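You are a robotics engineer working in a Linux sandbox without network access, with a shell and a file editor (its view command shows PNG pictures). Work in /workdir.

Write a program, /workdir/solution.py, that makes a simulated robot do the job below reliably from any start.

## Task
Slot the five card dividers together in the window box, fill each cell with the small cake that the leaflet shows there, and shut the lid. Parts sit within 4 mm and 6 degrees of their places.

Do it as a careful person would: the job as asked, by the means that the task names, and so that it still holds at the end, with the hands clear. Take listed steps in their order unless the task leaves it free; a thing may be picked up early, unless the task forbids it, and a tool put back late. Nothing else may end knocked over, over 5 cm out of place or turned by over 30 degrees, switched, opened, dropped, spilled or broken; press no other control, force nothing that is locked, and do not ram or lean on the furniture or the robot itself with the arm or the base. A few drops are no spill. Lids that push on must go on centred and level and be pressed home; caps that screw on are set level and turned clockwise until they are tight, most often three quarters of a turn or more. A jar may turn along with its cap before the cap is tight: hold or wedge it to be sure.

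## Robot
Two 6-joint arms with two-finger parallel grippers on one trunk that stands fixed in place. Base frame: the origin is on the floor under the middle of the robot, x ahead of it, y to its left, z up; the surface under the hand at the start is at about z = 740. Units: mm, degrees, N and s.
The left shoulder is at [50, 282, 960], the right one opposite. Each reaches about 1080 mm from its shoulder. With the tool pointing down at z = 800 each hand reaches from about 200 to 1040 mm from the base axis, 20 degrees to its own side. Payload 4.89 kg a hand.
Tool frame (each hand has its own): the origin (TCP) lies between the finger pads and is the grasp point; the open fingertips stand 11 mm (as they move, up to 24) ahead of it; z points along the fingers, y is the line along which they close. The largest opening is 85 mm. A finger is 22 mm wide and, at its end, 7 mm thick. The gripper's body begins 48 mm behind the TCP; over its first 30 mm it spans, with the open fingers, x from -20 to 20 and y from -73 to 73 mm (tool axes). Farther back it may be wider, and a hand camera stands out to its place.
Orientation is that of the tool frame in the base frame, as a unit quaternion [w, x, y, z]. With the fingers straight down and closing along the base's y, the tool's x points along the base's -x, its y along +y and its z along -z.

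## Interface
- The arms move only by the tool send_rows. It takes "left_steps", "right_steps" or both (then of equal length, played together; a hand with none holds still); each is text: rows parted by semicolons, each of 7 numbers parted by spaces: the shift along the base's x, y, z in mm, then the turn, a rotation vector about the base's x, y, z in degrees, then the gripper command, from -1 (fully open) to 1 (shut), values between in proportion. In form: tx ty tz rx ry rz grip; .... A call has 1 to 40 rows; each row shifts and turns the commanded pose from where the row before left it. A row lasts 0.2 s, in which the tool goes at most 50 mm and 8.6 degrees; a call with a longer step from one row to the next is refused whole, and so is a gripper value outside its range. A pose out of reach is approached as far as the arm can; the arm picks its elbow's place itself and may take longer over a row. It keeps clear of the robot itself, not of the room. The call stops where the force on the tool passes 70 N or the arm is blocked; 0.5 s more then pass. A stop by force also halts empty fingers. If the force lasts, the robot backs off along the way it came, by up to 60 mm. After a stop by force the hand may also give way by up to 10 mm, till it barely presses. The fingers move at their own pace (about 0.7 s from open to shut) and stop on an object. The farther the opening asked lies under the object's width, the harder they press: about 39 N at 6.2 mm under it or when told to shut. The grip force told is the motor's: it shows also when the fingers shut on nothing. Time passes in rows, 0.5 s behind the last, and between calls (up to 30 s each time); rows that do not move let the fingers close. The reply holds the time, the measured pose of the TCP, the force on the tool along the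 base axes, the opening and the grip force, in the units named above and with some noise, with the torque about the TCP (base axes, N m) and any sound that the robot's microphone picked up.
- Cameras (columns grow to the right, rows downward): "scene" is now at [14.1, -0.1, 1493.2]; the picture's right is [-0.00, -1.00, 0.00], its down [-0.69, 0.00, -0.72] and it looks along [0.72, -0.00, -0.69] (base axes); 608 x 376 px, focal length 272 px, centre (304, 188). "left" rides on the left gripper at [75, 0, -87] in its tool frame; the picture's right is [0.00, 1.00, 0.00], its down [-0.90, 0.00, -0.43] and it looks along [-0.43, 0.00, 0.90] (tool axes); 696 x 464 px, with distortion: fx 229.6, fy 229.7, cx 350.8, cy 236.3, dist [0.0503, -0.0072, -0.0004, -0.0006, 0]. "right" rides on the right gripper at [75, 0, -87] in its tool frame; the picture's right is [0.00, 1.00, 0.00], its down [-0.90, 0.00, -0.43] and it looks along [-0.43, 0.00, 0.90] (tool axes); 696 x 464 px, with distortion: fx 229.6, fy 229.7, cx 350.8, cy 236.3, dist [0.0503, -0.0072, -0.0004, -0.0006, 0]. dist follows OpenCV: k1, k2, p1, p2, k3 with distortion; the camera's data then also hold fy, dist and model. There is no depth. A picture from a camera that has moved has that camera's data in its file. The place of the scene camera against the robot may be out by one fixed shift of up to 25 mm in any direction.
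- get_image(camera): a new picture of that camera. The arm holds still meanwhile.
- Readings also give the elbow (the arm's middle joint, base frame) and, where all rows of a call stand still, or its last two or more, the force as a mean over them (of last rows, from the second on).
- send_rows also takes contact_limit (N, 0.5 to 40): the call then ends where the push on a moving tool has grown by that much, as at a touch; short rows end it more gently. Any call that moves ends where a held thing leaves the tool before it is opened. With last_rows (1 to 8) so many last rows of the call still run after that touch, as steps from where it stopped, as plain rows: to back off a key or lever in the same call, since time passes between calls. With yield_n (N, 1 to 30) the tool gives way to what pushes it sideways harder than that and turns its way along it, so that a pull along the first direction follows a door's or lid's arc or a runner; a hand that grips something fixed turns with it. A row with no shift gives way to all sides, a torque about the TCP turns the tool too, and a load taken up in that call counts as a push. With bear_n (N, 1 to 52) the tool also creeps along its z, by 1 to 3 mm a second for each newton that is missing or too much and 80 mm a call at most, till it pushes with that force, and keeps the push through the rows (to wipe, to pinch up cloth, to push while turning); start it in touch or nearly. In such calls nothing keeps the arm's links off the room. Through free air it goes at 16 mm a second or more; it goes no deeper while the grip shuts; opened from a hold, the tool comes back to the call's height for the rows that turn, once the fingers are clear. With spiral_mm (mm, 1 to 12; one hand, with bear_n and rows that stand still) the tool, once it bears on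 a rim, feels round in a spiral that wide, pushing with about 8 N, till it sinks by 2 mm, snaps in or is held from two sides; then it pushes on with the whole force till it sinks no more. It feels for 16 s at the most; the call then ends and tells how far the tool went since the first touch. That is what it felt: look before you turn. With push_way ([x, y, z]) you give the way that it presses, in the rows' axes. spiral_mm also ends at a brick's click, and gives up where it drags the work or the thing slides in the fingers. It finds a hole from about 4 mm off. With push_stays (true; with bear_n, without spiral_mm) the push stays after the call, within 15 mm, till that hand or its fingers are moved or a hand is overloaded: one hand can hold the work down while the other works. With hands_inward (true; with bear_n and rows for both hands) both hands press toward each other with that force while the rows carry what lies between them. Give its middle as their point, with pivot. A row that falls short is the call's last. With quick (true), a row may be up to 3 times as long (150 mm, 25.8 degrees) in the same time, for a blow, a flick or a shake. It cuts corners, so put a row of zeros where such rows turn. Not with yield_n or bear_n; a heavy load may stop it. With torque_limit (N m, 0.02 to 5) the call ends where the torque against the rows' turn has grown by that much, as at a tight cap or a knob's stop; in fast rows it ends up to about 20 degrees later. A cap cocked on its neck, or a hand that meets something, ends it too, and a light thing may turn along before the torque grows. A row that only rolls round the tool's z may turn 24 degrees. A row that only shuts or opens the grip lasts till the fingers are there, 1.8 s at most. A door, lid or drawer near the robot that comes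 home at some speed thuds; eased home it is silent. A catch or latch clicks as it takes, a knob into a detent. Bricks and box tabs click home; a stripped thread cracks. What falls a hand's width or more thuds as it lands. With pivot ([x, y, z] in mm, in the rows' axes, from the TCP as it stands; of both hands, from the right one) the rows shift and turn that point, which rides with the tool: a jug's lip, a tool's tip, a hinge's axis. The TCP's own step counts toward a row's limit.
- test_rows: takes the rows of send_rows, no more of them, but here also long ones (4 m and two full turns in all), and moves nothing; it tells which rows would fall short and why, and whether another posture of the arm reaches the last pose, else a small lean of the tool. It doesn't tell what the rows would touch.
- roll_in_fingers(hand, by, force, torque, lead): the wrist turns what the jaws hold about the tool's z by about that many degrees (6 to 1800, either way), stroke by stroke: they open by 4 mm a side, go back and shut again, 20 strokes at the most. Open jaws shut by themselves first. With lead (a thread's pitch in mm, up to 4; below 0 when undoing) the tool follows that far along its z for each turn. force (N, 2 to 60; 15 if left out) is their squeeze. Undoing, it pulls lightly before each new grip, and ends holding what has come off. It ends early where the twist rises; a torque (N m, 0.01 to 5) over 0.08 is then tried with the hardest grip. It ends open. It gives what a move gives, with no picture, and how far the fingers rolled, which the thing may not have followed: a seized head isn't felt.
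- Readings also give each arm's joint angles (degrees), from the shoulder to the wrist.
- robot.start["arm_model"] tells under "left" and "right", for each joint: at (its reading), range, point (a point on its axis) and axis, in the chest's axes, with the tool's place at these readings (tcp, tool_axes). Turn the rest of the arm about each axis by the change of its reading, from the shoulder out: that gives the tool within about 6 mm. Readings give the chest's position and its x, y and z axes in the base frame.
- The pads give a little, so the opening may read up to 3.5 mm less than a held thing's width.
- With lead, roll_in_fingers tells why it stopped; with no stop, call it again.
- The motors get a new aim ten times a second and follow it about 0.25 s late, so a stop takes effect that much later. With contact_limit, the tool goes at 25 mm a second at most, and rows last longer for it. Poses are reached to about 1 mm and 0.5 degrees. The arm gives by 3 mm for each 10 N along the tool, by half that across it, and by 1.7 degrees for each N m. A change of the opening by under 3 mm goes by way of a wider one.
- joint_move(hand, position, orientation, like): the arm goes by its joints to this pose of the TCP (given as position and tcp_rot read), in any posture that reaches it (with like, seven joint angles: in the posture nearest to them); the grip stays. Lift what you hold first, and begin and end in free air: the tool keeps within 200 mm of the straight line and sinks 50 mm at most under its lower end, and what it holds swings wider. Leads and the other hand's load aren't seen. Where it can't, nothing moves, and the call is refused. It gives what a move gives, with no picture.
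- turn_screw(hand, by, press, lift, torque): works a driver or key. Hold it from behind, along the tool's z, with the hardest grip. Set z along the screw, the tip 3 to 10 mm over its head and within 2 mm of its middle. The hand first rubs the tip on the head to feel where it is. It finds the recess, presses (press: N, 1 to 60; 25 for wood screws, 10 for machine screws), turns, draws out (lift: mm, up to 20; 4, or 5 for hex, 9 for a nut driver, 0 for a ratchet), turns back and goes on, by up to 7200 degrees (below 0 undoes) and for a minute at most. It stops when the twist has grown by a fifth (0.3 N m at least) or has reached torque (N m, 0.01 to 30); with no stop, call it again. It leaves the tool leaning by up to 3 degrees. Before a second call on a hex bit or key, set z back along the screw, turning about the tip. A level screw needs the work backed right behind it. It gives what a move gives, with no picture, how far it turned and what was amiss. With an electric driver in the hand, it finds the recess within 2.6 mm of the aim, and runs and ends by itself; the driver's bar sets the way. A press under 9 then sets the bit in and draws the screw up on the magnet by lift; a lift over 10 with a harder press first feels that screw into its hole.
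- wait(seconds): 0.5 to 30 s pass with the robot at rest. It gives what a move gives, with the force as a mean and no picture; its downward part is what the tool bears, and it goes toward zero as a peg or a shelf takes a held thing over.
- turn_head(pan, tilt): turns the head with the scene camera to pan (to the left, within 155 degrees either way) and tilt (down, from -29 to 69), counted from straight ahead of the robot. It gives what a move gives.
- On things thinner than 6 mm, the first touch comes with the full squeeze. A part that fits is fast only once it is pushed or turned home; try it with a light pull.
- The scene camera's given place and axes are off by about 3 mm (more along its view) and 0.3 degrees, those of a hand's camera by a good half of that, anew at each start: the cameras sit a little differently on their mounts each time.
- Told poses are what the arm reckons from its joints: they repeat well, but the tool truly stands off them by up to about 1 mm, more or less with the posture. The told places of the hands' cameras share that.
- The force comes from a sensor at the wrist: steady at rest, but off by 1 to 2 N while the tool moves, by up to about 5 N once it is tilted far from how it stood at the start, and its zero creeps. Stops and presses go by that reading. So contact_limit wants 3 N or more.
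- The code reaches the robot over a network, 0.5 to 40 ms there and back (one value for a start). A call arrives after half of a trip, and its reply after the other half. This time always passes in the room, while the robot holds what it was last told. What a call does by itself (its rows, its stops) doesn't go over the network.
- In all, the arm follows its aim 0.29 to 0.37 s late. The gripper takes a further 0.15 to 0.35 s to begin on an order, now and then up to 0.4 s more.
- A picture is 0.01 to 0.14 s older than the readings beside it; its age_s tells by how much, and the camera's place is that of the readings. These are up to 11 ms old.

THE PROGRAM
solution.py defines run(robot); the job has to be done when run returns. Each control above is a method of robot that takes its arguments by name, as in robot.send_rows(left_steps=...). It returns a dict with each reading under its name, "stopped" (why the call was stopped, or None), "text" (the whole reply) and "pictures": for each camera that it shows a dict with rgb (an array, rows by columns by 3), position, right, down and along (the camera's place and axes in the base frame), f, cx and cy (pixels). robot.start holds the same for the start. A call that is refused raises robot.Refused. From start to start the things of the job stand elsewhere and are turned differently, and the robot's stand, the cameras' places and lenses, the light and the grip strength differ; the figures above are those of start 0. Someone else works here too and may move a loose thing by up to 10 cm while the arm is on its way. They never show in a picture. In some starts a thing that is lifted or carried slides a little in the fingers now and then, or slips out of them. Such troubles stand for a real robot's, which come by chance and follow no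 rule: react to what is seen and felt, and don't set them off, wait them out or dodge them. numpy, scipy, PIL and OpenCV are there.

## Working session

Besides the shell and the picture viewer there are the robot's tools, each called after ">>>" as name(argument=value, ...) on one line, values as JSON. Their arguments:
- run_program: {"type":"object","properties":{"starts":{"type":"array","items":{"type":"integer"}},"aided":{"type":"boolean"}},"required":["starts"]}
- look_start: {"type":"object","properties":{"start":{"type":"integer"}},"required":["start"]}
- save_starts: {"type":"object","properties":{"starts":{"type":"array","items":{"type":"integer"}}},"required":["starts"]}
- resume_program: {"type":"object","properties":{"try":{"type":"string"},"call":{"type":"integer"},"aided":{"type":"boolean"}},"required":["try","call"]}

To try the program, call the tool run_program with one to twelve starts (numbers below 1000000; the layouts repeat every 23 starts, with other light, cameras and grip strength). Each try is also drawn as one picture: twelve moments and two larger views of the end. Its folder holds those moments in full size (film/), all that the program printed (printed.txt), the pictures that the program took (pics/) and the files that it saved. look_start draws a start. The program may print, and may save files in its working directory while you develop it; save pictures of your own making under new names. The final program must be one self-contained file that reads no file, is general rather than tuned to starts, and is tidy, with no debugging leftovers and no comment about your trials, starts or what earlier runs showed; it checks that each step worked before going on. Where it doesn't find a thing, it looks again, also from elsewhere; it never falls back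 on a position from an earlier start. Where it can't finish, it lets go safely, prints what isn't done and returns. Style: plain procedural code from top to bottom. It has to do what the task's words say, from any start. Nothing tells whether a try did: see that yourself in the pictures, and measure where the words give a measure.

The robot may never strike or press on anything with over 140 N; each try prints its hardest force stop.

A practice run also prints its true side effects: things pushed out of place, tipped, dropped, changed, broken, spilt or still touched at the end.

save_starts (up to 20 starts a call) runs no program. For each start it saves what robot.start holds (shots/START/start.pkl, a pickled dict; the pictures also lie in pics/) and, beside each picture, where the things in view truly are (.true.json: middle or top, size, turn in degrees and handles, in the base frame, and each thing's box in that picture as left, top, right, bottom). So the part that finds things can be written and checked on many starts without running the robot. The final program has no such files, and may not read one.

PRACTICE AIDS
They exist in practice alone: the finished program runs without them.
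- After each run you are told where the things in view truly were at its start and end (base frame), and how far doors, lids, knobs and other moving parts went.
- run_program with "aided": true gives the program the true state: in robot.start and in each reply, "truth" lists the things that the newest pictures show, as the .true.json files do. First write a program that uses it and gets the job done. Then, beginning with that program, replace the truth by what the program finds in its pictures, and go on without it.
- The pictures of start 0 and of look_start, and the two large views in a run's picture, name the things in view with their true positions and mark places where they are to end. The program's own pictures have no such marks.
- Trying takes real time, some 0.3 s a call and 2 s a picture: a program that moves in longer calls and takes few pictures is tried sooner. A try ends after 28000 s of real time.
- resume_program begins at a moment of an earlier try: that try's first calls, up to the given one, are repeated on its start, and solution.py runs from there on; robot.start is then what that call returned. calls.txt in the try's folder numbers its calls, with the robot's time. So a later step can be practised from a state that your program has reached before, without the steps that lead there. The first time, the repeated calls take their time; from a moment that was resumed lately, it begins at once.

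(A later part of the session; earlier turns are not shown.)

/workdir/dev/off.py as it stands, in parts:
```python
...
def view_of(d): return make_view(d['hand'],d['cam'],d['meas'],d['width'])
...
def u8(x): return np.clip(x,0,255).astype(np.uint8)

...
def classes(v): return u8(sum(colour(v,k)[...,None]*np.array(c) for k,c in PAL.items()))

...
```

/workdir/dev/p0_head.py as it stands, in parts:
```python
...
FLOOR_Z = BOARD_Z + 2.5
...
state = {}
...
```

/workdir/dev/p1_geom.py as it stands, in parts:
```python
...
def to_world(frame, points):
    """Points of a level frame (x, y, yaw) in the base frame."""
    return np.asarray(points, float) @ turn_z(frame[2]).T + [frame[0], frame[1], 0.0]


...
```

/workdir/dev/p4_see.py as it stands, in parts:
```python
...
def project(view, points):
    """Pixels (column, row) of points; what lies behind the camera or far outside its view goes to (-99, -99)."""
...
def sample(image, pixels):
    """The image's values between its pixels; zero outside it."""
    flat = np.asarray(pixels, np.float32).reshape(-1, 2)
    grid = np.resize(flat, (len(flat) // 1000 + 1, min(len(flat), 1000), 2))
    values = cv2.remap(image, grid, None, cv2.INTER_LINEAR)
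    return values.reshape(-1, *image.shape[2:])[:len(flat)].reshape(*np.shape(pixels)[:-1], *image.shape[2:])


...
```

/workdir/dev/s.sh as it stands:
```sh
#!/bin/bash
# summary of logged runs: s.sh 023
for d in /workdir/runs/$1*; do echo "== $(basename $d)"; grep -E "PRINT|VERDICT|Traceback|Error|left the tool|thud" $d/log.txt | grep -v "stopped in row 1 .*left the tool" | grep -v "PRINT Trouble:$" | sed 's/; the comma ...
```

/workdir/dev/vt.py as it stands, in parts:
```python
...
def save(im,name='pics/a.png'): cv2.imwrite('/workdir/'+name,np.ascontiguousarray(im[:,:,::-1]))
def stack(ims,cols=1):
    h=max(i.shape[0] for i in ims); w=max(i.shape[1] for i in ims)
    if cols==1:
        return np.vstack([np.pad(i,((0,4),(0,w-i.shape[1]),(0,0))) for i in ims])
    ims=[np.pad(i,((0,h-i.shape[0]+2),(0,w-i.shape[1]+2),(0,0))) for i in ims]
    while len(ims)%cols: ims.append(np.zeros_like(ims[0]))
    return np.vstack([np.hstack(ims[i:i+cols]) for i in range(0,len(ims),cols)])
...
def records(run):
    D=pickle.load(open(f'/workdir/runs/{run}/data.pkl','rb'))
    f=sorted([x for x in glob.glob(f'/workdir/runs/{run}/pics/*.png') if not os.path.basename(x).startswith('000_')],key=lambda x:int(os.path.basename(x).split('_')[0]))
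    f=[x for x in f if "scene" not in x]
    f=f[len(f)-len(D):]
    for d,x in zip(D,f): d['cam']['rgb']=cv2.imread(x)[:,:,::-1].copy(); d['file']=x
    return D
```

>>> run_program(starts=[147,149,151,157,159,160,163,164], aided=true)

```text
start 147: the program ran to its end; ended at 938 s after 626 calls; force stops 0; side effects: none; picture: runs/032_start147/film.png
truly, at the start (base frame, mm): window box middle [866.0, -20.0, 775.0], turned -90.0 degrees; long divider middle [788.0, -210.0, 766.0], turned 0.0 degrees; short divider middle [713.0, -248.0, 766.0], turned 0.0 degrees; short divider middle [713.0, -286.0, 766.0], turned 0.0 degrees; short divider middle [713.0, -324.0, 766.0], turned 0.0 degrees; short divider middle [713.0, -362.0, 766.0], turned 0.0 degrees; steamed cake middle [681.0, 308.0, 771.0], turned 154.0 degrees; steamed cake middle [637.0, 7.0, 771.0], turned -41.0 degrees; sesame ball middle [882.0, -434.0, 759.0], turned -140.0 degrees; sesame ball middle [729.0, 87.0, 771.0], turned 53.0 degrees; coconut cake middle [940.0, 317.0, 771.0], turned -136.0 degrees; coconut cake middle [665.0, -131.0, 771.0], turned -25.0 degrees; chocolate cake middle [673.0, 204.0, 771.0], turned -104.0 degrees; chocolate cake middle [758.0, 183.0, 771.0], turned 166.0 degrees; yam cake middle [917.0, -270.0, 771.0], turned 8.0 degrees; yam cake middle [742.0, -77.0, 771.0], turned 164.0 degrees
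truly, at the end (base frame, mm): window box middle [816.0, 9.0, 775.0], turned -110.0 degrees; long divider middle [816.0, 9.0, 769.0], turned 70.0 degrees; short divider middle [846.0, 94.0, 769.0], turned -19.0 degrees; short divider middle [826.0, 38.0, 769.0], turned -23.0 degrees; short divider middle [806.0, -19.0, 769.0], turned -17.0 degrees; short divider middle [786.0, -76.0, 769.0], turned -32.0 degrees; steamed cake middle [886.0, 112.0, 774.0], turned 179.0 degrees; steamed cake middle [827.0, 132.0, 774.0], turned 75.0 degrees; sesame ball middle [807.0, 77.0, 774.0], turned -146.0 degrees; sesame ball middle [864.0, 55.0, 774.0], turned 97.0 degrees; coconut cake middle [778.0, 14.0, 776.0], turned -104.0 degrees; coconut cake middle [840.0, 8.0, 774.0], turned -31.0 degrees; chocolate cake middle [829.0, -72.0, 776.0], turned -47.0 degrees; chocolate cake middle [761.0, -27.0, 776.0], turned 161.0 degrees; yam cake middle [806.0, -116.0, 774.0], turned -43.0 degrees; yam cake middle [743.0, -76.0, 776.0], turned -46.0 degrees
Trouble: the right hand was stopped: stopped in row 2 (right hand): the held thing left the tool; the commanded pose is now the measured one
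Trouble: a cake is not where it was

start 149: the program crashed; ended at 808 s after 538 calls; force stops 0; side effects: kue putu0 on the floor; picture: runs/032_start149/film.png
truly, at the start (base frame, mm): window box middle [900.0, 110.0, 775.0], turned -94.0 degrees; long divider middle [790.0, -161.0, 766.0], turned 0.0 degrees; short divider middle [715.0, -198.0, 766.0], turned 0.0 degrees; short divider middle [715.0, -236.0, 766.0], turned 0.0 degrees; short divider middle [714.0, -274.0, 766.0], turned 0.0 degrees; short divider middle [714.0, -312.0, 766.0], turned 0.0 degrees; steamed cake middle [760.0, 189.0, 771.0], turned -76.0 degrees; steamed cake middle [665.0, 158.0, 771.0], turned -55.0 degrees; sesame ball middle [718.0, -119.0, 771.0], turned 1.0 degrees; sesame ball middle [636.0, 266.0, 771.0], turned -20.0 degrees; coconut cake middle [744.0, 96.0, 771.0], turned -117.0 degrees; coconut cake middle [799.0, -405.0, 759.0], turned 49.0 degrees; chocolate cake middle [743.0, 339.0, 771.0], turned -86.0 degrees; chocolate cake middle [754.0, 22.0, 771.0], turned 160.0 degrees; yam cake middle [907.0, -264.0, 771.0], turned 58.0 degrees; yam cake middle [935.0, -380.0, 759.0], turned 141.0 degrees
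truly, at the end (base frame, mm): window box middle [741.0, 65.0, 775.0], turned -172.0 degrees; long divider middle [742.0, 65.0, 769.0], turned 8.0 degrees; short divider middle [830.0, 78.0, 769.0], turned -82.0 degrees; short divider middle [771.0, 69.0, 769.0], turned -82.0 degrees; short divider middle [712.0, 60.0, 769.0], turned -82.0 degrees; short divider middle [653.0, 52.0, 769.0], turned -81.0 degrees; steamed cake middle [863.0, 52.0, 774.0], turned -115.0 degrees; steamed cake middle [665.0, 158.0, 771.0], turned -55.0 degrees; sesame ball middle [805.0, 43.0, 774.0], turned -56.0 degrees; sesame ball middle [796.0, 104.0, 774.0], turned -85.0 degrees; coconut cake middle [298.0, 269.0, 21.0], turned -4.0 degrees; coconut cake middle [745.0, 35.0, 774.0], turned -3.0 degrees; chocolate cake middle [743.0, 339.0, 771.0], turned -86.0 degrees; chocolate cake middle [722.0, 431.0, 759.0], turned 160.0 degrees; yam cake middle [907.0, -264.0, 771.0], turned 58.0 degrees; yam cake middle [626.0, 17.0, 774.0], turned 17.0 degrees
Trouble: the left hand was stopped: stopped in row 8 (left hand): the held thing left the tool; the commanded pose is now the measured one
Trouble: the left hand was stopped: stopped in row 5 (left hand): the held thing left the tool; the commanded pose is now the measured one
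Traceback (most recent call last):
  File "solution.py", line 2086, in run
    _run(Spy(robot))
    ~~~~^^^^^^^^^^^^
  File "solution.py", line 2119, in run2
    for cell in order[5:]: drop_cell(int(cell),rng)
                           ~~~~~~~~~^^^^^^^^^^^^^^^
  File "solution.py", line 2102, in drop_cell
    if not ways: shift_cake(cakes[0],[state['box']],hands); continue
                            ~~~~~^^^
IndexError: list index out of range

start 151: the program ran to its end; ended at 809 s after 557 calls; force stops 0; side effects: none; picture: runs/032_start151/film.png
truly, at the start (base frame, mm): window box middle [912.0, 29.0, 775.0], turned 69.0 degrees; long divider middle [788.0, -160.0, 766.0], turned 0.0 degrees; short divider middle [713.0, -198.0, 766.0], turned 0.0 degrees; short divider middle [713.0, -236.0, 766.0], turned 0.0 degrees; short divider middle [713.0, -274.0, 766.0], turned 0.0 degrees; short divider middle [713.0, -312.0, 766.0], turned 0.0 degrees; steamed cake middle [814.0, 352.0, 771.0], turned -101.0 degrees; steamed cake middle [652.0, -74.0, 771.0], turned -81.0 degrees; sesame ball middle [882.0, -401.0, 759.0], turned -174.0 degrees; sesame ball middle [660.0, 415.0, 759.0], turned -67.0 degrees; coconut cake middle [872.0, 246.0, 771.0], turned 133.0 degrees; coconut cake middle [950.0, -370.0, 759.0], turned -124.0 degrees; chocolate cake middle [709.0, 62.0, 771.0], turned -74.0 degrees; chocolate cake middle [906.0, 346.0, 771.0], turned -129.0 degrees; yam cake middle [998.0, -239.0, 759.0], turned -33.0 degrees; yam cake middle [732.0, -384.0, 759.0], turned 120.0 degrees
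truly, at the end (base frame, mm): window box middle [755.0, 58.0, 775.0], turned -21.0 degrees; long divider middle [756.0, 58.0, 769.0], turned -21.0 degrees; short divider middle [672.0, 91.0, 769.0], turned 71.0 degrees; short divider middle [728.0, 69.0, 769.0], turned 57.0 degrees; short divider middle [784.0, 48.0, 769.0], turned 62.0 degrees; short divider middle [840.0, 26.0, 769.0], turned 76.0 degrees; steamed cake middle [657.0, 128.0, 774.0], turned 12.0 degrees; steamed cake middle [635.0, 72.0, 776.0], turned 154.0 degrees; sesame ball middle [689.0, 51.0, 774.0], turned -118.0 degrees; sesame ball middle [728.0, 111.0, 776.0], turned -160.0 degrees; coconut cake middle [767.0, 87.0, 774.0], turned -129.0 degrees; coconut cake middle [750.0, 30.0, 774.0], turned -86.0 degrees; chocolate cake middle [792.0, 13.0, 776.0], turned -48.0 degrees; chocolate cake middle [823.0, 66.0, 774.0], turned -87.0 degrees; yam cake middle [877.0, 45.0, 774.0], turned -8.0 degrees; yam cake middle [859.0, -16.0, 774.0], turned 56.0 degrees
truly, parts that move: window box lid turns from 0 (shut) to 125 (open) degrees: 125.7 at the start, 125.7 to 127.7 on the way, 127.7 at the end; door turns from 0 (shut) to 100 (open) degrees: 0 at the start, 0 to 0 on the way, 0 at the end

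start 157: the program ran to its end; ended at 915 s after 609 calls; force stops 0; side effects: none; picture: runs/032_start157/film.png
truly, at the start (base frame, mm): window box middle [839.0, 100.0, 775.0], turned -4.0 degrees; long divider middle [788.0, -110.0, 766.0], turned 0.0 degrees; short divider middle [713.0, -148.0, 766.0], turned 0.0 degrees; short divider middle [713.0, -186.0, 766.0], turned 0.0 degrees; short divider middle [713.0, -224.0, 766.0], turned 0.0 degrees; short divider middle [713.0, -262.0, 766.0], turned 0.0 degrees; steamed cake middle [701.0, 303.0, 771.0], turned -10.0 degrees; steamed cake middle [917.0, 460.0, 759.0], turned -1.0 degrees; sesame ball middle [784.0, -348.0, 759.0], turned 157.0 degrees; sesame ball middle [804.0, 427.0, 771.0], turned -42.0 degrees; coconut cake middle [947.0, 388.0, 771.0], turned -32.0 degrees; coconut cake middle [908.0, -152.0, 771.0], turned 96.0 degrees; chocolate cake middle [733.0, 461.0, 759.0], turned 89.0 degrees; chocolate cake middle [786.0, -17.0, 771.0], turned 83.0 degrees; yam cake middle [979.0, -282.0, 759.0], turned -72.0 degrees; yam cake middle [983.0, -129.0, 759.0], turned 39.0 degrees
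truly, at the end (base frame, mm): window box middle [741.0, 92.0, 775.0], turned -3.0 degrees; long divider middle [741.0, 92.0, 769.0], turned -3.0 degrees; short divider middle [651.0, 97.0, 769.0], turned 97.0 degrees; short divider middle [711.0, 94.0, 769.0], turned 79.0 degrees; short divider middle [770.0, 90.0, 769.0], turned 80.0 degrees; short divider middle [830.0, 87.0, 769.0], turned 87.0 degrees; steamed cake middle [628.0, 74.0, 776.0], turned -167.0 degrees; steamed cake middle [623.0, 129.0, 774.0], turned -152.0 degrees; sesame ball middle [689.0, 134.0, 776.0], turned -94.0 degrees; sesame ball middle [679.0, 64.0, 774.0], turned -104.0 degrees; coconut cake middle [741.0, 60.0, 774.0], turned -96.0 degrees; coconut cake middle [743.0, 123.0, 774.0], turned 153.0 degrees; chocolate cake middle [804.0, 65.0, 776.0], turned -150.0 degrees; chocolate cake middle [800.0, 124.0, 774.0], turned 88.0 degrees; yam cake middle [862.0, 116.0, 774.0], turned -29.0 degrees; yam cake middle [854.0, 47.0, 774.0], turned 9.0 degrees
Trouble: a cake is not where it was

start 159: the program ran to its end; ended at 984 s after 668 calls; force stops 0; side effects: none; picture: runs/032_start159/film.png
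truly, at the start (base frame, mm): window box middle [899.0, -49.0, 775.0], turned 84.0 degrees; long divider middle [788.0, -260.0, 766.0], turned 0.0 degrees; short divider middle [713.0, -298.0, 766.0], turned 0.0 degrees; short divider middle [713.0, -336.0, 766.0], turned 0.0 degrees; short divider middle [713.0, -374.0, 766.0], turned 0.0 degrees; short divider middle [713.0, -412.0, 766.0], turned 0.0 degrees; steamed cake middle [677.0, 185.0, 771.0], turned 32.0 degrees; steamed cake middle [777.0, 316.0, 759.0], turned 125.0 degrees; sesame ball middle [897.0, -307.0, 771.0], turned 28.0 degrees; sesame ball middle [939.0, 237.0, 771.0], turned 67.0 degrees; coconut cake middle [736.0, 84.0, 771.0], turned -114.0 degrees; coconut cake middle [698.0, -125.0, 771.0], turned 33.0 degrees; chocolate cake middle [653.0, 78.0, 771.0], turned 138.0 degrees; chocolate cake middle [638.0, -43.0, 771.0], turned -39.0 degrees; yam cake middle [696.0, -506.0, 759.0], turned -67.0 degrees; yam cake middle [918.0, -372.0, 771.0], turned -173.0 degrees
truly, at the end (base frame, mm): window box middle [751.0, -94.0, 775.0], turned 36.0 degrees; long divider middle [751.0, -93.0, 769.0], turned 36.0 degrees; short divider middle [677.0, -146.0, 769.0], turned -66.0 degrees; short divider middle [726.0, -111.0, 769.0], turned -57.0 degrees; short divider middle [775.0, -76.0, 769.0], turned -50.0 degrees; short divider middle [824.0, -41.0, 769.0], turned -55.0 degrees; steamed cake middle [670.0, -189.0, 774.0], turned -20.0 degrees; steamed cake middle [632.0, -132.0, 774.0], turned -2.0 degrees; sesame ball middle [684.0, -103.0, 774.0], turned 125.0 degrees; sesame ball middle [709.0, -161.0, 776.0], turned 50.0 degrees; coconut cake middle [771.0, -108.0, 776.0], turned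 -92.0 degrees; coconut cake middle [734.0, -68.0, 774.0], turned 129.0 degrees; chocolate cake middle [781.0, -33.0, 774.0], turned -112.0 degrees; chocolate cake middle [825.0, -85.0, 776.0], turned -78.0 degrees; yam cake middle [876.0, -52.0, 776.0], turned -63.0 degrees; yam cake middle [832.0, 3.0, 774.0], turned -43.0 degrees
Trouble: a cake is not where it was

start 160: the program ran to its end; ended at 1066 s after 686 calls; force stops 0; side effects: none; picture: runs/032_start160/film.png
truly, at the start (base frame, mm): window box middle [928.0, -168.0, 775.0], turned 180.0 degrees; long divider middle [788.0, -260.0, 766.0], turned 0.0 degrees; short divider middle [713.0, -298.0, 766.0], turned 0.0 degrees; short divider middle [713.0, -336.0, 766.0], turned 0.0 degrees; short divider middle [713.0, -374.0, 766.0], turned 0.0 degrees; short divider middle [713.0, -412.0, 766.0], turned 0.0 degrees; steamed cake middle [868.0, 234.0, 771.0], turned 32.0 degrees; steamed cake middle [885.0, -60.0, 771.0], turned -98.0 degrees; sesame ball middle [816.0, -408.0, 771.0], turned -81.0 degrees; sesame ball middle [701.0, 310.0, 759.0], turned 91.0 degrees; coconut cake middle [741.0, -27.0, 771.0], turned -154.0 degrees; coconut cake middle [792.0, -492.0, 759.0], turned -46.0 degrees; chocolate cake middle [974.0, 163.0, 759.0], turned -97.0 degrees; chocolate cake middle [824.0, -37.0, 771.0], turned 172.0 degrees; yam cake middle [703.0, -461.0, 759.0], turned -179.0 degrees; yam cake middle [654.0, -106.0, 771.0], turned -179.0 degrees
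truly, at the end (base frame, mm): window box middle [799.0, -44.0, 775.0], turned -109.0 degrees; long divider middle [798.0, -44.0, 769.0], turned 71.0 degrees; short divider middle [828.0, 40.0, 769.0], turned -19.0 degrees; short divider middle [808.0, -16.0, 769.0], turned -32.0 degrees; short divider middle [788.0, -73.0, 769.0], turned -29.0 degrees; steamed cake middle [810.0, 80.0, 774.0], turned 148.0 degrees; steamed cake middle [857.0, 55.0, 774.0], turned -75.0 degrees; sesame ball middle [835.0, -6.0, 776.0], turned -78.0 degrees; sesame ball middle [789.0, 23.0, 774.0], turned -3.0 degrees; coconut cake middle [816.0, -62.0, 776.0], turned 151.0 degrees; coconut cake middle [771.0, -34.0, 774.0], turned -51.0 degrees; chocolate cake middle [802.0, -107.0, 776.0], turned -108.0 degrees; chocolate cake middle [750.0, -90.0, 774.0], turned 165.0 degrees; yam cake middle [792.0, -159.0, 776.0], turned 95.0 degrees; yam cake middle [729.0, -149.0, 774.0], turned 27.0 degrees; door middle [200.0, 636.0, 999.0], turned to 0.0 degrees (shut 0.0, open 100.0)
truly, parts that move: door turns from 0 (shut) to 100 (open) degrees: 0 at the start, 0 to 0 on the way, 0 at the end
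Trouble: the cake is not to be seen in its cell

start 163: the program ran to its end; ended at 856 s after 570 calls; force stops 0; side effects: none; picture: runs/032_start163/film.png
truly, at the start (base frame, mm): window box middle [834.0, -54.0, 775.0], turned 164.0 degrees; long divider middle [779.0, -206.0, 766.0], turned 0.0 degrees; short divider middle [704.0, -243.0, 766.0], turned 0.0 degrees; short divider middle [704.0, -281.0, 766.0], turned 0.0 degrees; short divider middle [704.0, -319.0, 766.0], turned 0.0 degrees; short divider middle [703.0, -357.0, 766.0], turned 0.0 degrees; steamed cake middle [943.0, 336.0, 771.0], turned 118.0 degrees; steamed cake middle [818.0, 279.0, 771.0], turned -158.0 degrees; sesame ball middle [889.0, -289.0, 771.0], turned -82.0 degrees; sesame ball middle [902.0, 243.0, 771.0], turned -131.0 degrees; coconut cake middle [712.0, 227.0, 771.0], turned 37.0 degrees; coconut cake middle [772.0, -422.0, 759.0], turned 24.0 degrees; chocolate cake middle [757.0, 132.0, 771.0], turned -8.0 degrees; chocolate cake middle [667.0, 93.0, 771.0], turned -68.0 degrees; yam cake middle [992.0, -293.0, 759.0], turned -46.0 degrees; yam cake middle [927.0, -424.0, 759.0], turned 164.0 degrees
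truly, at the end (base frame, mm): window box middle [825.0, -17.0, 775.0], turned -105.0 degrees; long divider middle [825.0, -18.0, 769.0], turned 75.0 degrees; short divider middle [849.0, 69.0, 769.0], turned -21.0 degrees; short divider middle [833.0, 11.0, 769.0], turned -7.0 degrees; short divider middle [818.0, -47.0, 769.0], turned -4.0 degrees; short divider middle [802.0, -105.0, 769.0], turned -3.0 degrees; steamed cake middle [897.0, 91.0, 776.0], turned 49.0 degrees; steamed cake middle [827.0, 106.0, 774.0], turned -38.0 degrees; sesame ball middle [870.0, 32.0, 774.0], turned -80.0 degrees; sesame ball middle [806.0, 59.0, 776.0], turned 177.0 degrees; coconut cake middle [855.0, -24.0, 774.0], turned 35.0 degrees; coconut cake middle [789.0, -6.0, 776.0], turned 3.0 degrees; chocolate cake middle [784.0, -81.0, 776.0], turned 19.0 degrees; chocolate cake middle [840.0, -83.0, 774.0], turned -68.0 degrees; yam cake middle [818.0, -147.0, 774.0], turned -110.0 degrees; yam cake middle [764.0, -126.0, 774.0], turned 17.0 degrees
truly, parts that move: door turns from 0 (shut) to 100 (open) degrees: 0 at the start, 0 to 0 on the way, 0 at the end; window box lid turns from 0 (shut) to 125 (open) degrees: 126.1 at the start, 126.1 to 127.5 on the way, 127.5 at the end
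Trouble: the cake is not to be seen in its cell

start 164: the program ran to its end; ended at 838 s after 536 calls; force stops 0; side effects: none; picture: runs/032_start164/film.png
truly, at the start (base frame, mm): window box middle [840.0, -5.0, 775.0], turned -93.0 degrees; long divider middle [788.0, -210.0, 766.0], turned 0.0 degrees; short divider middle [713.0, -248.0, 766.0], turned 0.0 degrees; short divider middle [713.0, -286.0, 766.0], turned 0.0 degrees; short divider middle [713.0, -324.0, 766.0], turned 0.0 degrees; short divider middle [713.0, -362.0, 766.0], turned 0.0 degrees; steamed cake middle [685.0, 225.0, 771.0], turned 98.0 degrees; steamed cake middle [686.0, 154.0, 771.0], turned 170.0 degrees; sesame ball middle [974.0, -270.0, 759.0], turned -90.0 degrees; sesame ball middle [716.0, 71.0, 771.0], turned 33.0 degrees; coconut cake middle [657.0, 364.0, 759.0], turned -69.0 degrees; coconut cake middle [660.0, -61.0, 771.0], turned -111.0 degrees; chocolate cake middle [844.0, 293.0, 771.0], turned -16.0 degrees; chocolate cake middle [944.0, 249.0, 771.0], turned -148.0 degrees; yam cake middle [991.0, -369.0, 759.0], turned 108.0 degrees; yam cake middle [677.0, -422.0, 759.0], turned 6.0 degrees
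truly, at the end (base frame, mm): window box middle [813.0, 23.0, 775.0], turned -103.0 degrees; long divider middle [814.0, 22.0, 769.0], turned 77.0 degrees; short divider middle [834.0, 110.0, 769.0], turned -2.0 degrees; short divider middle [820.0, 51.0, 769.0], turned -2.0 degrees; short divider middle [807.0, -7.0, 769.0], turned -13.0 degrees; short divider middle [793.0, -66.0, 769.0], turned -14.0 degrees; steamed cake middle [799.0, 134.0, 776.0], turned 52.0 degrees; steamed cake middle [871.0, 133.0, 774.0], turned 173.0 degrees; sesame ball middle [851.0, 78.0, 774.0], turned -70.0 degrees; sesame ball middle [800.0, 74.0, 777.0], turned 4.0 degrees; coconut cake middle [788.0, 30.0, 774.0], turned -11.0 degrees; coconut cake middle [843.0, 16.0, 774.0], turned -109.0 degrees; chocolate cake middle [770.0, -28.0, 774.0], turned -12.0 degrees; chocolate cake middle [830.0, -43.0, 774.0], turned -144.0 degrees; yam cake middle [760.0, -82.0, 776.0], turned -75.0 degrees; yam cake middle [816.0, -103.0, 774.0], turned -51.0 degrees
```

```bash
cd /workdir; dev/s.sh 032 480; grep -n -B8 -A3 "not to be seen in its cell" runs/032_start16[03]/log.txt | cut -c1-220; grep -n -B6 -A20 "PRINT the left hand was" runs/032_start149/log.txt | cut -c1-200 | head -70
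```

```text
== 032_start147
  91   130   rows right [ 788.5 -209.4  810.4] F [ 0.1 -0.1  0. ] w 0.0 g 17.1 STOP  2 (right hand): the held thing left the tool
  91   130  PRINT the right hand was stopped:  2 (right hand): the held thing left the tool
 305   441  PRINT a cake is not where it was
 625   948  VERDICT n=15 lo(0.0,0.0,0 y-0 t0) sh(-0.1,-0.5,0 y1 t0) sh(-0.7,-0.4,0 y-3 t0) sh(-0.3,0.1,0 y3 t2) !!sh(0.1,0.5,0 y-12 t0) ste(-0.6,0.1,0 t0) ste(0.5,-0.2,0 t0) ses(-1.0,-0.5,0 t0) ses(0.5,-1.4,0 t0) !!coc(8.1,-6.5,2 t76) !!coc(-7.2,-8.1,0 t0) !!cho(11.8,8.6,2 t76) !!cho(-7.5,-8.6,2 t93) yam(1.0,1.8,0 t0) !!yam(-15.3,-9.0,2 t136)
== 032_start149
  87   124    rows left [729.9 214.  860.1] F [ 0.2 -1.2 -0.4] w 39.2 g 0.1 STOP  8 (left hand): the held thing left the tool
  87   124  PRINT the left hand was stopped:  8 (left hand): the held thing left the tool
  88   125    rows left [730.2 212.2 860.1] F [-0.2 -0.1 -0.2] w 39.2 g 0.0  heard: thud
 374   585     rows left [ 631.  -160.8  828.6] F [1.  2.2 0.1] w 39.2 g 0.9 STOP  5 (left hand): the held thing left the tool
 374   585  PRINT the left hand was stopped:  5 (left hand): the held thing left the tool
 538   863  Traceback (most recent call last):
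IndexError: list index out of range
== 032_start151
 556   901  VERDICT n=15 lo(0.9,0.3,0 y-1 t0) sh(0.7,2.0,0 y1 t0) !!sh(0.9,0.9,0 y-13 t0) !!sh(0.7,0.7,0 y-8 t0) !!sh(0.8,-0.4,0 y6 t0) !!ste(3.7,0.4,0 t0) !!ste(2.6,2.3,2 t76) ses(0.6,1.4,0 t0) !!ses(16.2,9.3,2 t136) coc(1.1,0.4,0 t0) !!coc(5.1,3.0,0 t0) !!cho(-9.6,1.7,2 t76) cho(0.9,0.2,0 t0) yam(-1.1,-0.6,0 t0) !!yam(3.3,-2.1,0 t0)
== 032_start157
 193   295  PRINT a cake is not where it was
 608   937  VERDICT n=15 lo(0.0,0.0,0 y0 t0) !!sh(-0.1,-0.2,0 y10 t0) !!sh(-0.1,0.3,0 y-8 t1) !!sh(-0.9,-0.3,0 y-7 t0) sh(-0.9,0.1,0 y0 t0) !!ste(8.2,6.6,2 t76) ste(0.1,-0.8,0 t0) !!ses(5.7,8.0,2 t95) ses(-0.3,-0.5,0 t0) coc(1.8,-0.9,0 t0) coc(0.2,0.1,0 t0) !!cho(4.4,7.6,2 t136) !!cho(-2.9,4.3,0 t0) yam(-0.6,-0.1,0 t0) !!yam(-4.6,-7.5,0 t0)
== 032_start159
  83   128  PRINT a cake is not where it was
 667  1024  VERDICT n=15 lo(0.6,0.8,0 y0 t0) !!sh(-0.4,1.2,0 y-12 t0) sh(-0.2,0.9,0 y-3 t0) !!sh(-0.0,0.5,0 y4 t2) sh(0.2,0.2,0 y-1 t0) ste(-1.3,1.4,0 t0) !!ste(1.3,7.9,0 t0) ses(0.4,0.9,0 t0) !!ses(-13.3,1.3,2 t76) !!coc(8.0,7.9,2 t76) coc(1.4,0.0,0 t0) cho(0.0,0.9,0 t0) !!cho(5.3,-5.0,2 t136) !!yam(5.9,-8.1,2 t76) yam(2.5,0.2,0 t0)
== 032_start160
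 420   694  PRINT the cake is not to be seen in its cell
 685  1107  VERDICT n=15 lo(0.3,-0.9,0 y1 t0) sh(1.1,-0.7,0 y1 t0) !!sh(0.6,-0.9,0 y-12 t0) !!sh(1.0,-0.7,0 y-9 t1) !!sh(0.5,-0.8,0 y11 t0) ste(-0.6,-0.1,0 t0) !!ste(7.3,-9.4,0 t0) !!ses(12.2,-9.8,2 t78) ses(0.2,-0.8,0 t0) !!coc(11.3,-9.0,2 t78) coc(-0.1,1.3,0 t0) !!cho(-1.6,-7.1,2 t76) cho(-0.3,0.2,0 t0) !!yam(-9.3,0.8,2 t76) yam(2.4,0.1,0 t0)
== 032_start163
 245   390  PRINT the cake is not to be seen in its cell
 569   932  VERDICT n=15 lo(1.0,0.3,0 y0 t0) !!sh(0.7,0.7,0 y-6 t1) !!sh(0.9,0.4,0 y8 t0) !!sh(0.8,1.1,0 y11 t0) !!sh(1.0,0.8,0 y12 t0) !!ste(-3.0,10.3,2 t95) ste(0.7,0.8,0 t0) ses(1.0,-0.3,0 t0) !!ses(-8.4,-7.2,2 t77) coc(-1.1,-0.2,0 t0) !!coc(-1.2,-6.6,2 t76) !!cho(12.5,8.1,2 t76) cho(-0.2,0.7,0 t0) !!yam(7.3,-3.8,0 t0) yam(1.1,0.5,0 t0)
== 032_start164
 535   916  VERDICT n=15 lo(0.7,1.2,0 y0 t0) !!sh(0.5,0.7,0 y11 t0) !!sh(1.1,0.5,0 y11 t0) sh(0.6,1.0,0 y0 t0) sh(1.2,0.7,0 y-1 t0) !!ste(15.1,-7.8,2 t136) ste(-0.3,0.6,0 t0) !!ses(-2.2,-6.5,0 t0) !!ses(13.3,6.8,4 t126) !!coc(-1.1,5.1,0 t0) coc(0.0,-0.2,0 t0) cho(-0.6,0.7,0 t0) cho(0.4,0.5,0 t0) !!yam(-5.7,3.2,2 t76) yam(2.0,0.5,0 t0)
runs/032_start160/log.txt-169- 410   666    = lift_cake None w 39.5 g 1.1
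runs/032_start160/log.txt-170- 410   666   lower_cake <yam [ 652.6 -106.5  771. ] t0 q0.80 hand> left 9
runs/032_start160/log.txt-171- 413   681    INHAND yam cake [-1.2 -0.1  1.1] tilt 0
runs/032_start160/log.txt-172- 413   681    fit_frame 1 [ 798.9  -44.4 -109.3] moved [ 0.6 -0.3  0.2] q0.55 TRUE(windo [799. -44. 775.] yaw-109 t0) TRUE(long  [799. -43. 769.] yaw71 t0) TRUE(short [788. -72. 769.] yaw-19
runs/032_start160/log.txt-173- 413   681    fit_level <yam [ 730.7 -148.   835. ] t0 q0.62 hand> moved [ 0.5 -0.6  0. ] inbox [120.3 -30.3 835. ] TRUE(yam c [ 729. -148.  834.] yaw26 t0)
runs/032_start160/log.txt-174- 415   688    rows left [ 732.3 -146.8  807.7] F [-0.2  0.6 -0.2] w 39.5 g 1.2 
runs/032_start160/log.txt-175- 420   694    fit_level <yam [ 729.4 -148.9  773.5] t0 q0.14 cell> moved [-0.6 -1.5  0. ] inbox [121.6 -31.1 773.5] TRUE(yam c [ 729. -149.  774.] yaw27 t0)
runs/032_start160/log.txt-176- 420   694  PRINT Trouble:
runs/032_start160/log.txt:177: 420   694  PRINT the cake is not to be seen in its cell
runs/032_start160/log.txt-178- 420   694  take_stock
runs/032_start160/log.txt-179- 420   694   free_hand left
runs/032_start160/log.txt-180- 422   697   free_hand right
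--
runs/032_start163/log.txt-119- 235   372    = lift_cake None w 39.7 g 1.0
runs/032_start163/log.txt-120- 235   372   lower_cake <yam [ 925.8 -424.   759. ] t0 q0.85 hand> right 9
runs/032_start163/log.txt-121- 238   381    INHAND yam cake [-1.1 -0.6 -0.3] tilt 1
runs/032_start163/log.txt-122- 238   381    fit_frame 1 [827.5 -17.6 255. ] moved [ 1.3 -0.5 -0. ] q0.52 TRUE(windo [825. -17. 775.] yaw-105 t0) TRUE(long  [825. -17. 769.] yaw75 t0) TRUE(short [832.  12. 769.] yaw-15 t0
runs/032_start163/log.txt-123- 238   381    fit_level <yam [ 767.8 -125.   834.6] t0 q0.72 hand> moved [ 2.6 -1.2  0. ] inbox [119.2 -29.9 834.6] TRUE(yam c [ 764. -124.  835.] yaw15 t1)
runs/032_start163/log.txt-124- 240   386    rows right [ 767.8 -124.3  808.1] F [ 1.1 -0.1  0. ] w 39.7 g 1.2 
runs/032_start163/log.txt-125- 245   390    fit_level <yam [ 766.7 -126.7  773.5] t0 q0.18 cell> moved [ 0.2 -1.2  0. ] inbox [121.1 -30.5 773.5] TRUE(yam c [ 764. -126.  774.] yaw17 t0)
runs/032_start163/log.txt-126- 245   390  PRINT Trouble:
runs/032_start163/log.txt:127: 245   390  PRINT the cake is not to be seen in its cell
runs/032_start163/log.txt-128- 245   390  take_stock
runs/032_start163/log.txt-129- 245   390   free_hand left
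runs/032_start163/log.txt-130- 246   391   free_hand right
31-  77   111    = follow_cake [-0.  -0.1  0.   0.   0. ] <coconut [743.6  95.6 771. ] t0 q0.77 table>TRUE(cocon [744.  96. 771.] yaw-117 t0)
32-  80   113    = follow_cake [-0.1  0.   0.   0.   0. ] <coconut [743.5  95.6 771. ] t0 q0.77 table>TRUE(cocon [744.  96. 771.] yaw-117 t0)
33-  86   122    = lift_cake None w 40.0 g 0.8
34-  86   122   put_cake <coconut [743.5  95.6 771. ] t0 q0.77 hand> left [723.7 255.  791.1   0.   -9. ]
35-  87   124    rows left [729.9 214.  860.1] F [ 0.2 -1.2 -0.4] w 39.2 g 0.1 STOP stopped in row 8 (left hand): the held thing left the tool; the commanded pose is now the measured one
36-  87   124  PRINT Trouble:
37:  87   124  PRINT the left hand was stopped: stopped in row 8 (left hand): the held thing left the tool; the commanded pose is now the measured one
38-  87   124  take_stock
39-  87   124   free_hand left
40-  88   125    rows left [730.2 212.2 860.1] F [-0.2 -0.1 -0.2] w 39.2 g 0.0  heard: thud
41-  92   128    fit_level <coconut [726.7 214.  840. ] t0 q0.00 hand> moved [0. 0. 0.] inbox [ -92.2 -179.3  840. ] 
42-  93   129   free_hand right
43-  94   130   look_round
44- 119   155    fit_frame 4 [899.3 109.5 -94. ] moved [ 0.3 -0.5  1. ] q0.37 
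45- 119   159    = note_cakes False 
46-            <sesame [635.9 265.5 771. ] t0 q0.88 table>
47-            <sesame [ 718.8 -118.9  771. ] t0 q0.84 table>
48-            <yam [ 906.9 -263.5  771. ] t0 q0.85 table>
49-            <chocolate [742.2 338.1 771. ] t0 q0.84 table>
50-            <yam [ 934.2 -379.2  759. ] t0 q0.84 table>
51-            <chocolate [721.6 430.2 759. ] t0 q0.83 table>
52-            <steamed [664.5 157.2 771. ] t0 q0.77 table>
53-            <steamed [760.5 187.9 771. ] t0 q0.77 table>
54-            <coconut [ 799.  -404.8  759. ] t0 q0.71 table>
55- 158   205    fit_frame 10 [899.1 109.5 -93.9] moved [ 0.1 -0.5  1.1] q0.37 
56- 158   211    = note_cakes False 
57-            <sesame [635.9 265.7 771. ] t0 q0.90 table>
--
171- 364   569     = follow_cake [-0.6  0.3  0.   0.   0. ] <sesame [ 718.8 -118.5  771. ] t0 q0.89 table>TRUE(sesam [ 718. -119.  771.] yaw1 t0)
172- 367   572     = follow_cake [ 0.4 -0.7  0.   0.   0. ] <sesame [ 719.2 -119.2  771. ] t0 q0.89 table>TRUE(sesam [ 718. -119.  771.] yaw1 t0)
173- 373   582     = lift_cake None w 39.6 g 0.7
174- 373   582    put_cake <sesame [ 719.2 -119.2  771. ] t0 q0.89 hand> left [653.1 249.6 790.5  75.   16. ]
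175- 374   585     rows left [ 631.  -160.8  828.6] F [1.  2.2 0.1] w 39.2 g 0.9 STOP stopped in row 5 (left hand): the held thing left the tool; the commanded pose is now the measured one
176- 374   585  PRINT Trouble:
177: 374   585  PRINT the left hand was stopped: stopped in row 5 (left hand): the held thing left the tool; the commanded pose is now the measured one
178- 374   585  take_stock
179- 374   585   free_hand left
180- 377   589    put_cake <sesame [ 719.2 -119.2  771. ] t0 q0.89 hand> left [653.1 249.6 790.5  75.   16. ]
181- 380   601     rows left [653.1 249.  792.8] F [0.5 1.4 1.3] w 39.2 g 1.0 STOP stopped in row 6 (left hand): the force on the tool changed by as much as was asked; the commanded pose now lies on t
182- 383   605   free_hand right
183- 384   606   look_round
184- 409   639    fit_frame 3 [ 740.3   64.9 -171.8] moved [-8.7 -0.1  0.7] q0.48 
185- 409   642    = note_cakes False 
186-            <sesame [795.3 104.1 773.5] t0 q0.90 cell>
187-            <coconut [744.8  34.2 773.5] t0 q0.70 cell>
188-            <sesame [654.8 253.9 771. ] t0 q0.86 table>
189-            <yam [ 906.9 -263.4  771. ] t0 q0.85 table>
190-            <chocolate [742.4 338.  771. ] t0 q0.85 table>
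191-            <yam [ 934.3 -379.3  759. ] t0 q0.84 table>
192-            <chocolate [721.7 430.  759. ] t0 q0.83 table>
193-            <steamed [760.4 187.8 771. ] t0 q0.77 table>
194-            <steamed [664.4 157.5 771. ] t0 q0.75 table>
195- 448   699    fit_frame 6 [ 740.6   64.8 -171.8] moved [-2.4  2.8  0.7] q0.45 
196- 448   705    = note_cakes False 
197-            <sesame [795.6 104.1 773.5] t0 q0.90 cell>
```

```bash
cd /workdir; python3 - <<'E'
import sys; sys.path.insert(0,'/workdir/dev')
from off import *
D=[d for d in vt.records('032_start164') if 'box_views' in d['tag']]
print(len(D)); print([t for t in D[-1]['truth'] if t['tilt']>30][:2])
for d in D[-5:]:
    print(d['hand'],d['pose'],d['cam']['position'], np.round(d['cam']['along'],2))
E
cat runs/032*/log.txt | grep -E "fit_level <.* cell>" | sed -E 's/.*<(\w+) .* q([0-9.]+) cell.*/\1 \2/' | sort | awk '{a[$1]=a[$1]" "$2} END{for(k in a) print k,a[k]}'; cat dev/e_cakes.py
```

```text
36
[{'name': 'steamed cake', 'centre': [799.0, 134.0, 776.0], 'size': [43.0, 43.0, 38.0], 'yaw': 52.0, 'tilt': 136, 'foot_top_z': [742.0, 811.0]}, {'name': 'sesame ball', 'centre': [800.0, 74.0, 777.0], 'size': [43.0, 43.0, 38.0], 'yaw': 4.0, 'tilt': 126, 'foot_top_z': [742.0, 812.0]}]
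left [837.87  66.79 872.62  60.   -15.  ] [812.   23.8 975.8] [ 0.09  0.16 -0.98]
right [835.66 -88.78 872.62 -30.   -15.  ] [791.7 -63.3 977.7] [ 0.16 -0.09 -0.98]
left [837.85  66.75 912.64  60.   -15.  ] [ 813.2   24.  1015.8] [ 0.09  0.16 -0.98]
left [769.66  23.73 914.94   0.    25.  ] [664.9  24.2 961.6] [ 0.77  0.   -0.64]
left [813.01  67.09 914.94 -90.    25.  ] [812.5 173.1 961.6] [ 0.   -0.78 -0.63]
chocolate  0.74 0.80 0.84 0.84 0.86 0.87
yam  0.14 0.18 0.57 0.78 0.78 0.82 0.86 0.86
coconut  0.76 0.78 0.79 0.79 0.80 0.80 0.80 0.81
steamed  0.62 0.67 0.69 0.70 0.71 0.71 0.71 0.73 0.74
sesame  0.77 0.84 0.85 0.86 0.87 0.88 0.88 0.88 0.89
exec(open('/workdir/dev/off.py').read())
for run in (sys.argv[1:] or RUNS):
    D,T,S=prepared(run); b=tbox(T)
    state['board'],state['board_half']=find_board(S); state['box']=find_box(S); state['cards']=find_cards(S)
    t0=time.time(); C=find_cakes(S); TC=tcakes(T); got=set(); ok=[]; bad=[]; odd=[]
    for c in C:
        t=min(TC,key=lambda t:np.linalg.norm(c['middle']-t['centre'])); e=c['middle']-t['centre']; k=t['name'].split()[0]
        if np.linalg.norm(e)<18 and (c['kind']==k or (c['kind'] is None and t['tilt']>160)):
            got.add(id(t))
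            if t['tilt']<3 and np.linalg.norm(e)<4 and tilt_of(c)<15: ok.append(c['quality'])
            else: odd.append('%s %d->%d e%.1f q%.2f;'%(k[:4],t['tilt'],round(tilt_of(c)),np.linalg.norm(e),c['quality']))
        else: bad.append('%s%.2f%s'%((c['kind'] or 'cup')[:3],c['quality'],'@'+k[:3]+str(t['tilt']) if np.linalg.norm(e)<25 else ''))
    print(run[4:],'%.1fs'%(time.time()-t0),'ok',len(ok),'minq %.2f'%min(ok),*odd,'| false',*bad[:3],'MISSED',[(t['name'],t['tilt']) for t in TC if id(t) not in got])
```

```bash
cd /workdir; cat > /tmp/v.py <<'E'
import sys; sys.path.insert(0,'/workdir/dev')
from off import *
ims=[]
for run in sys.argv[1:]:
    D=[d for d in vt.records(run) if 'box_views' in d['tag']][-5:]
    state.clear(); state.update(pickle.loads(D[0]['state']))
    V=[view_of(d) for d in D]
    x,y=np.meshgrid(np.arange(-165,165,0.5),np.arange(75,-75,-0.5)); P=to_world(state['box'],np.stack([x,y,0*x+FLOOR_Z+30],-1))
    for k in (0,2):
        v=V[k]; px=project(v,P); im=u8(sample(v['rgb'],px)*1.3); cl=sample(classes(v),px)
        ims.append(np.vstack([im,cl]))
save(stack(ims,2))
E
python3 /tmp/v.py 032_start164 032_start163
```

```text
(no output)
```

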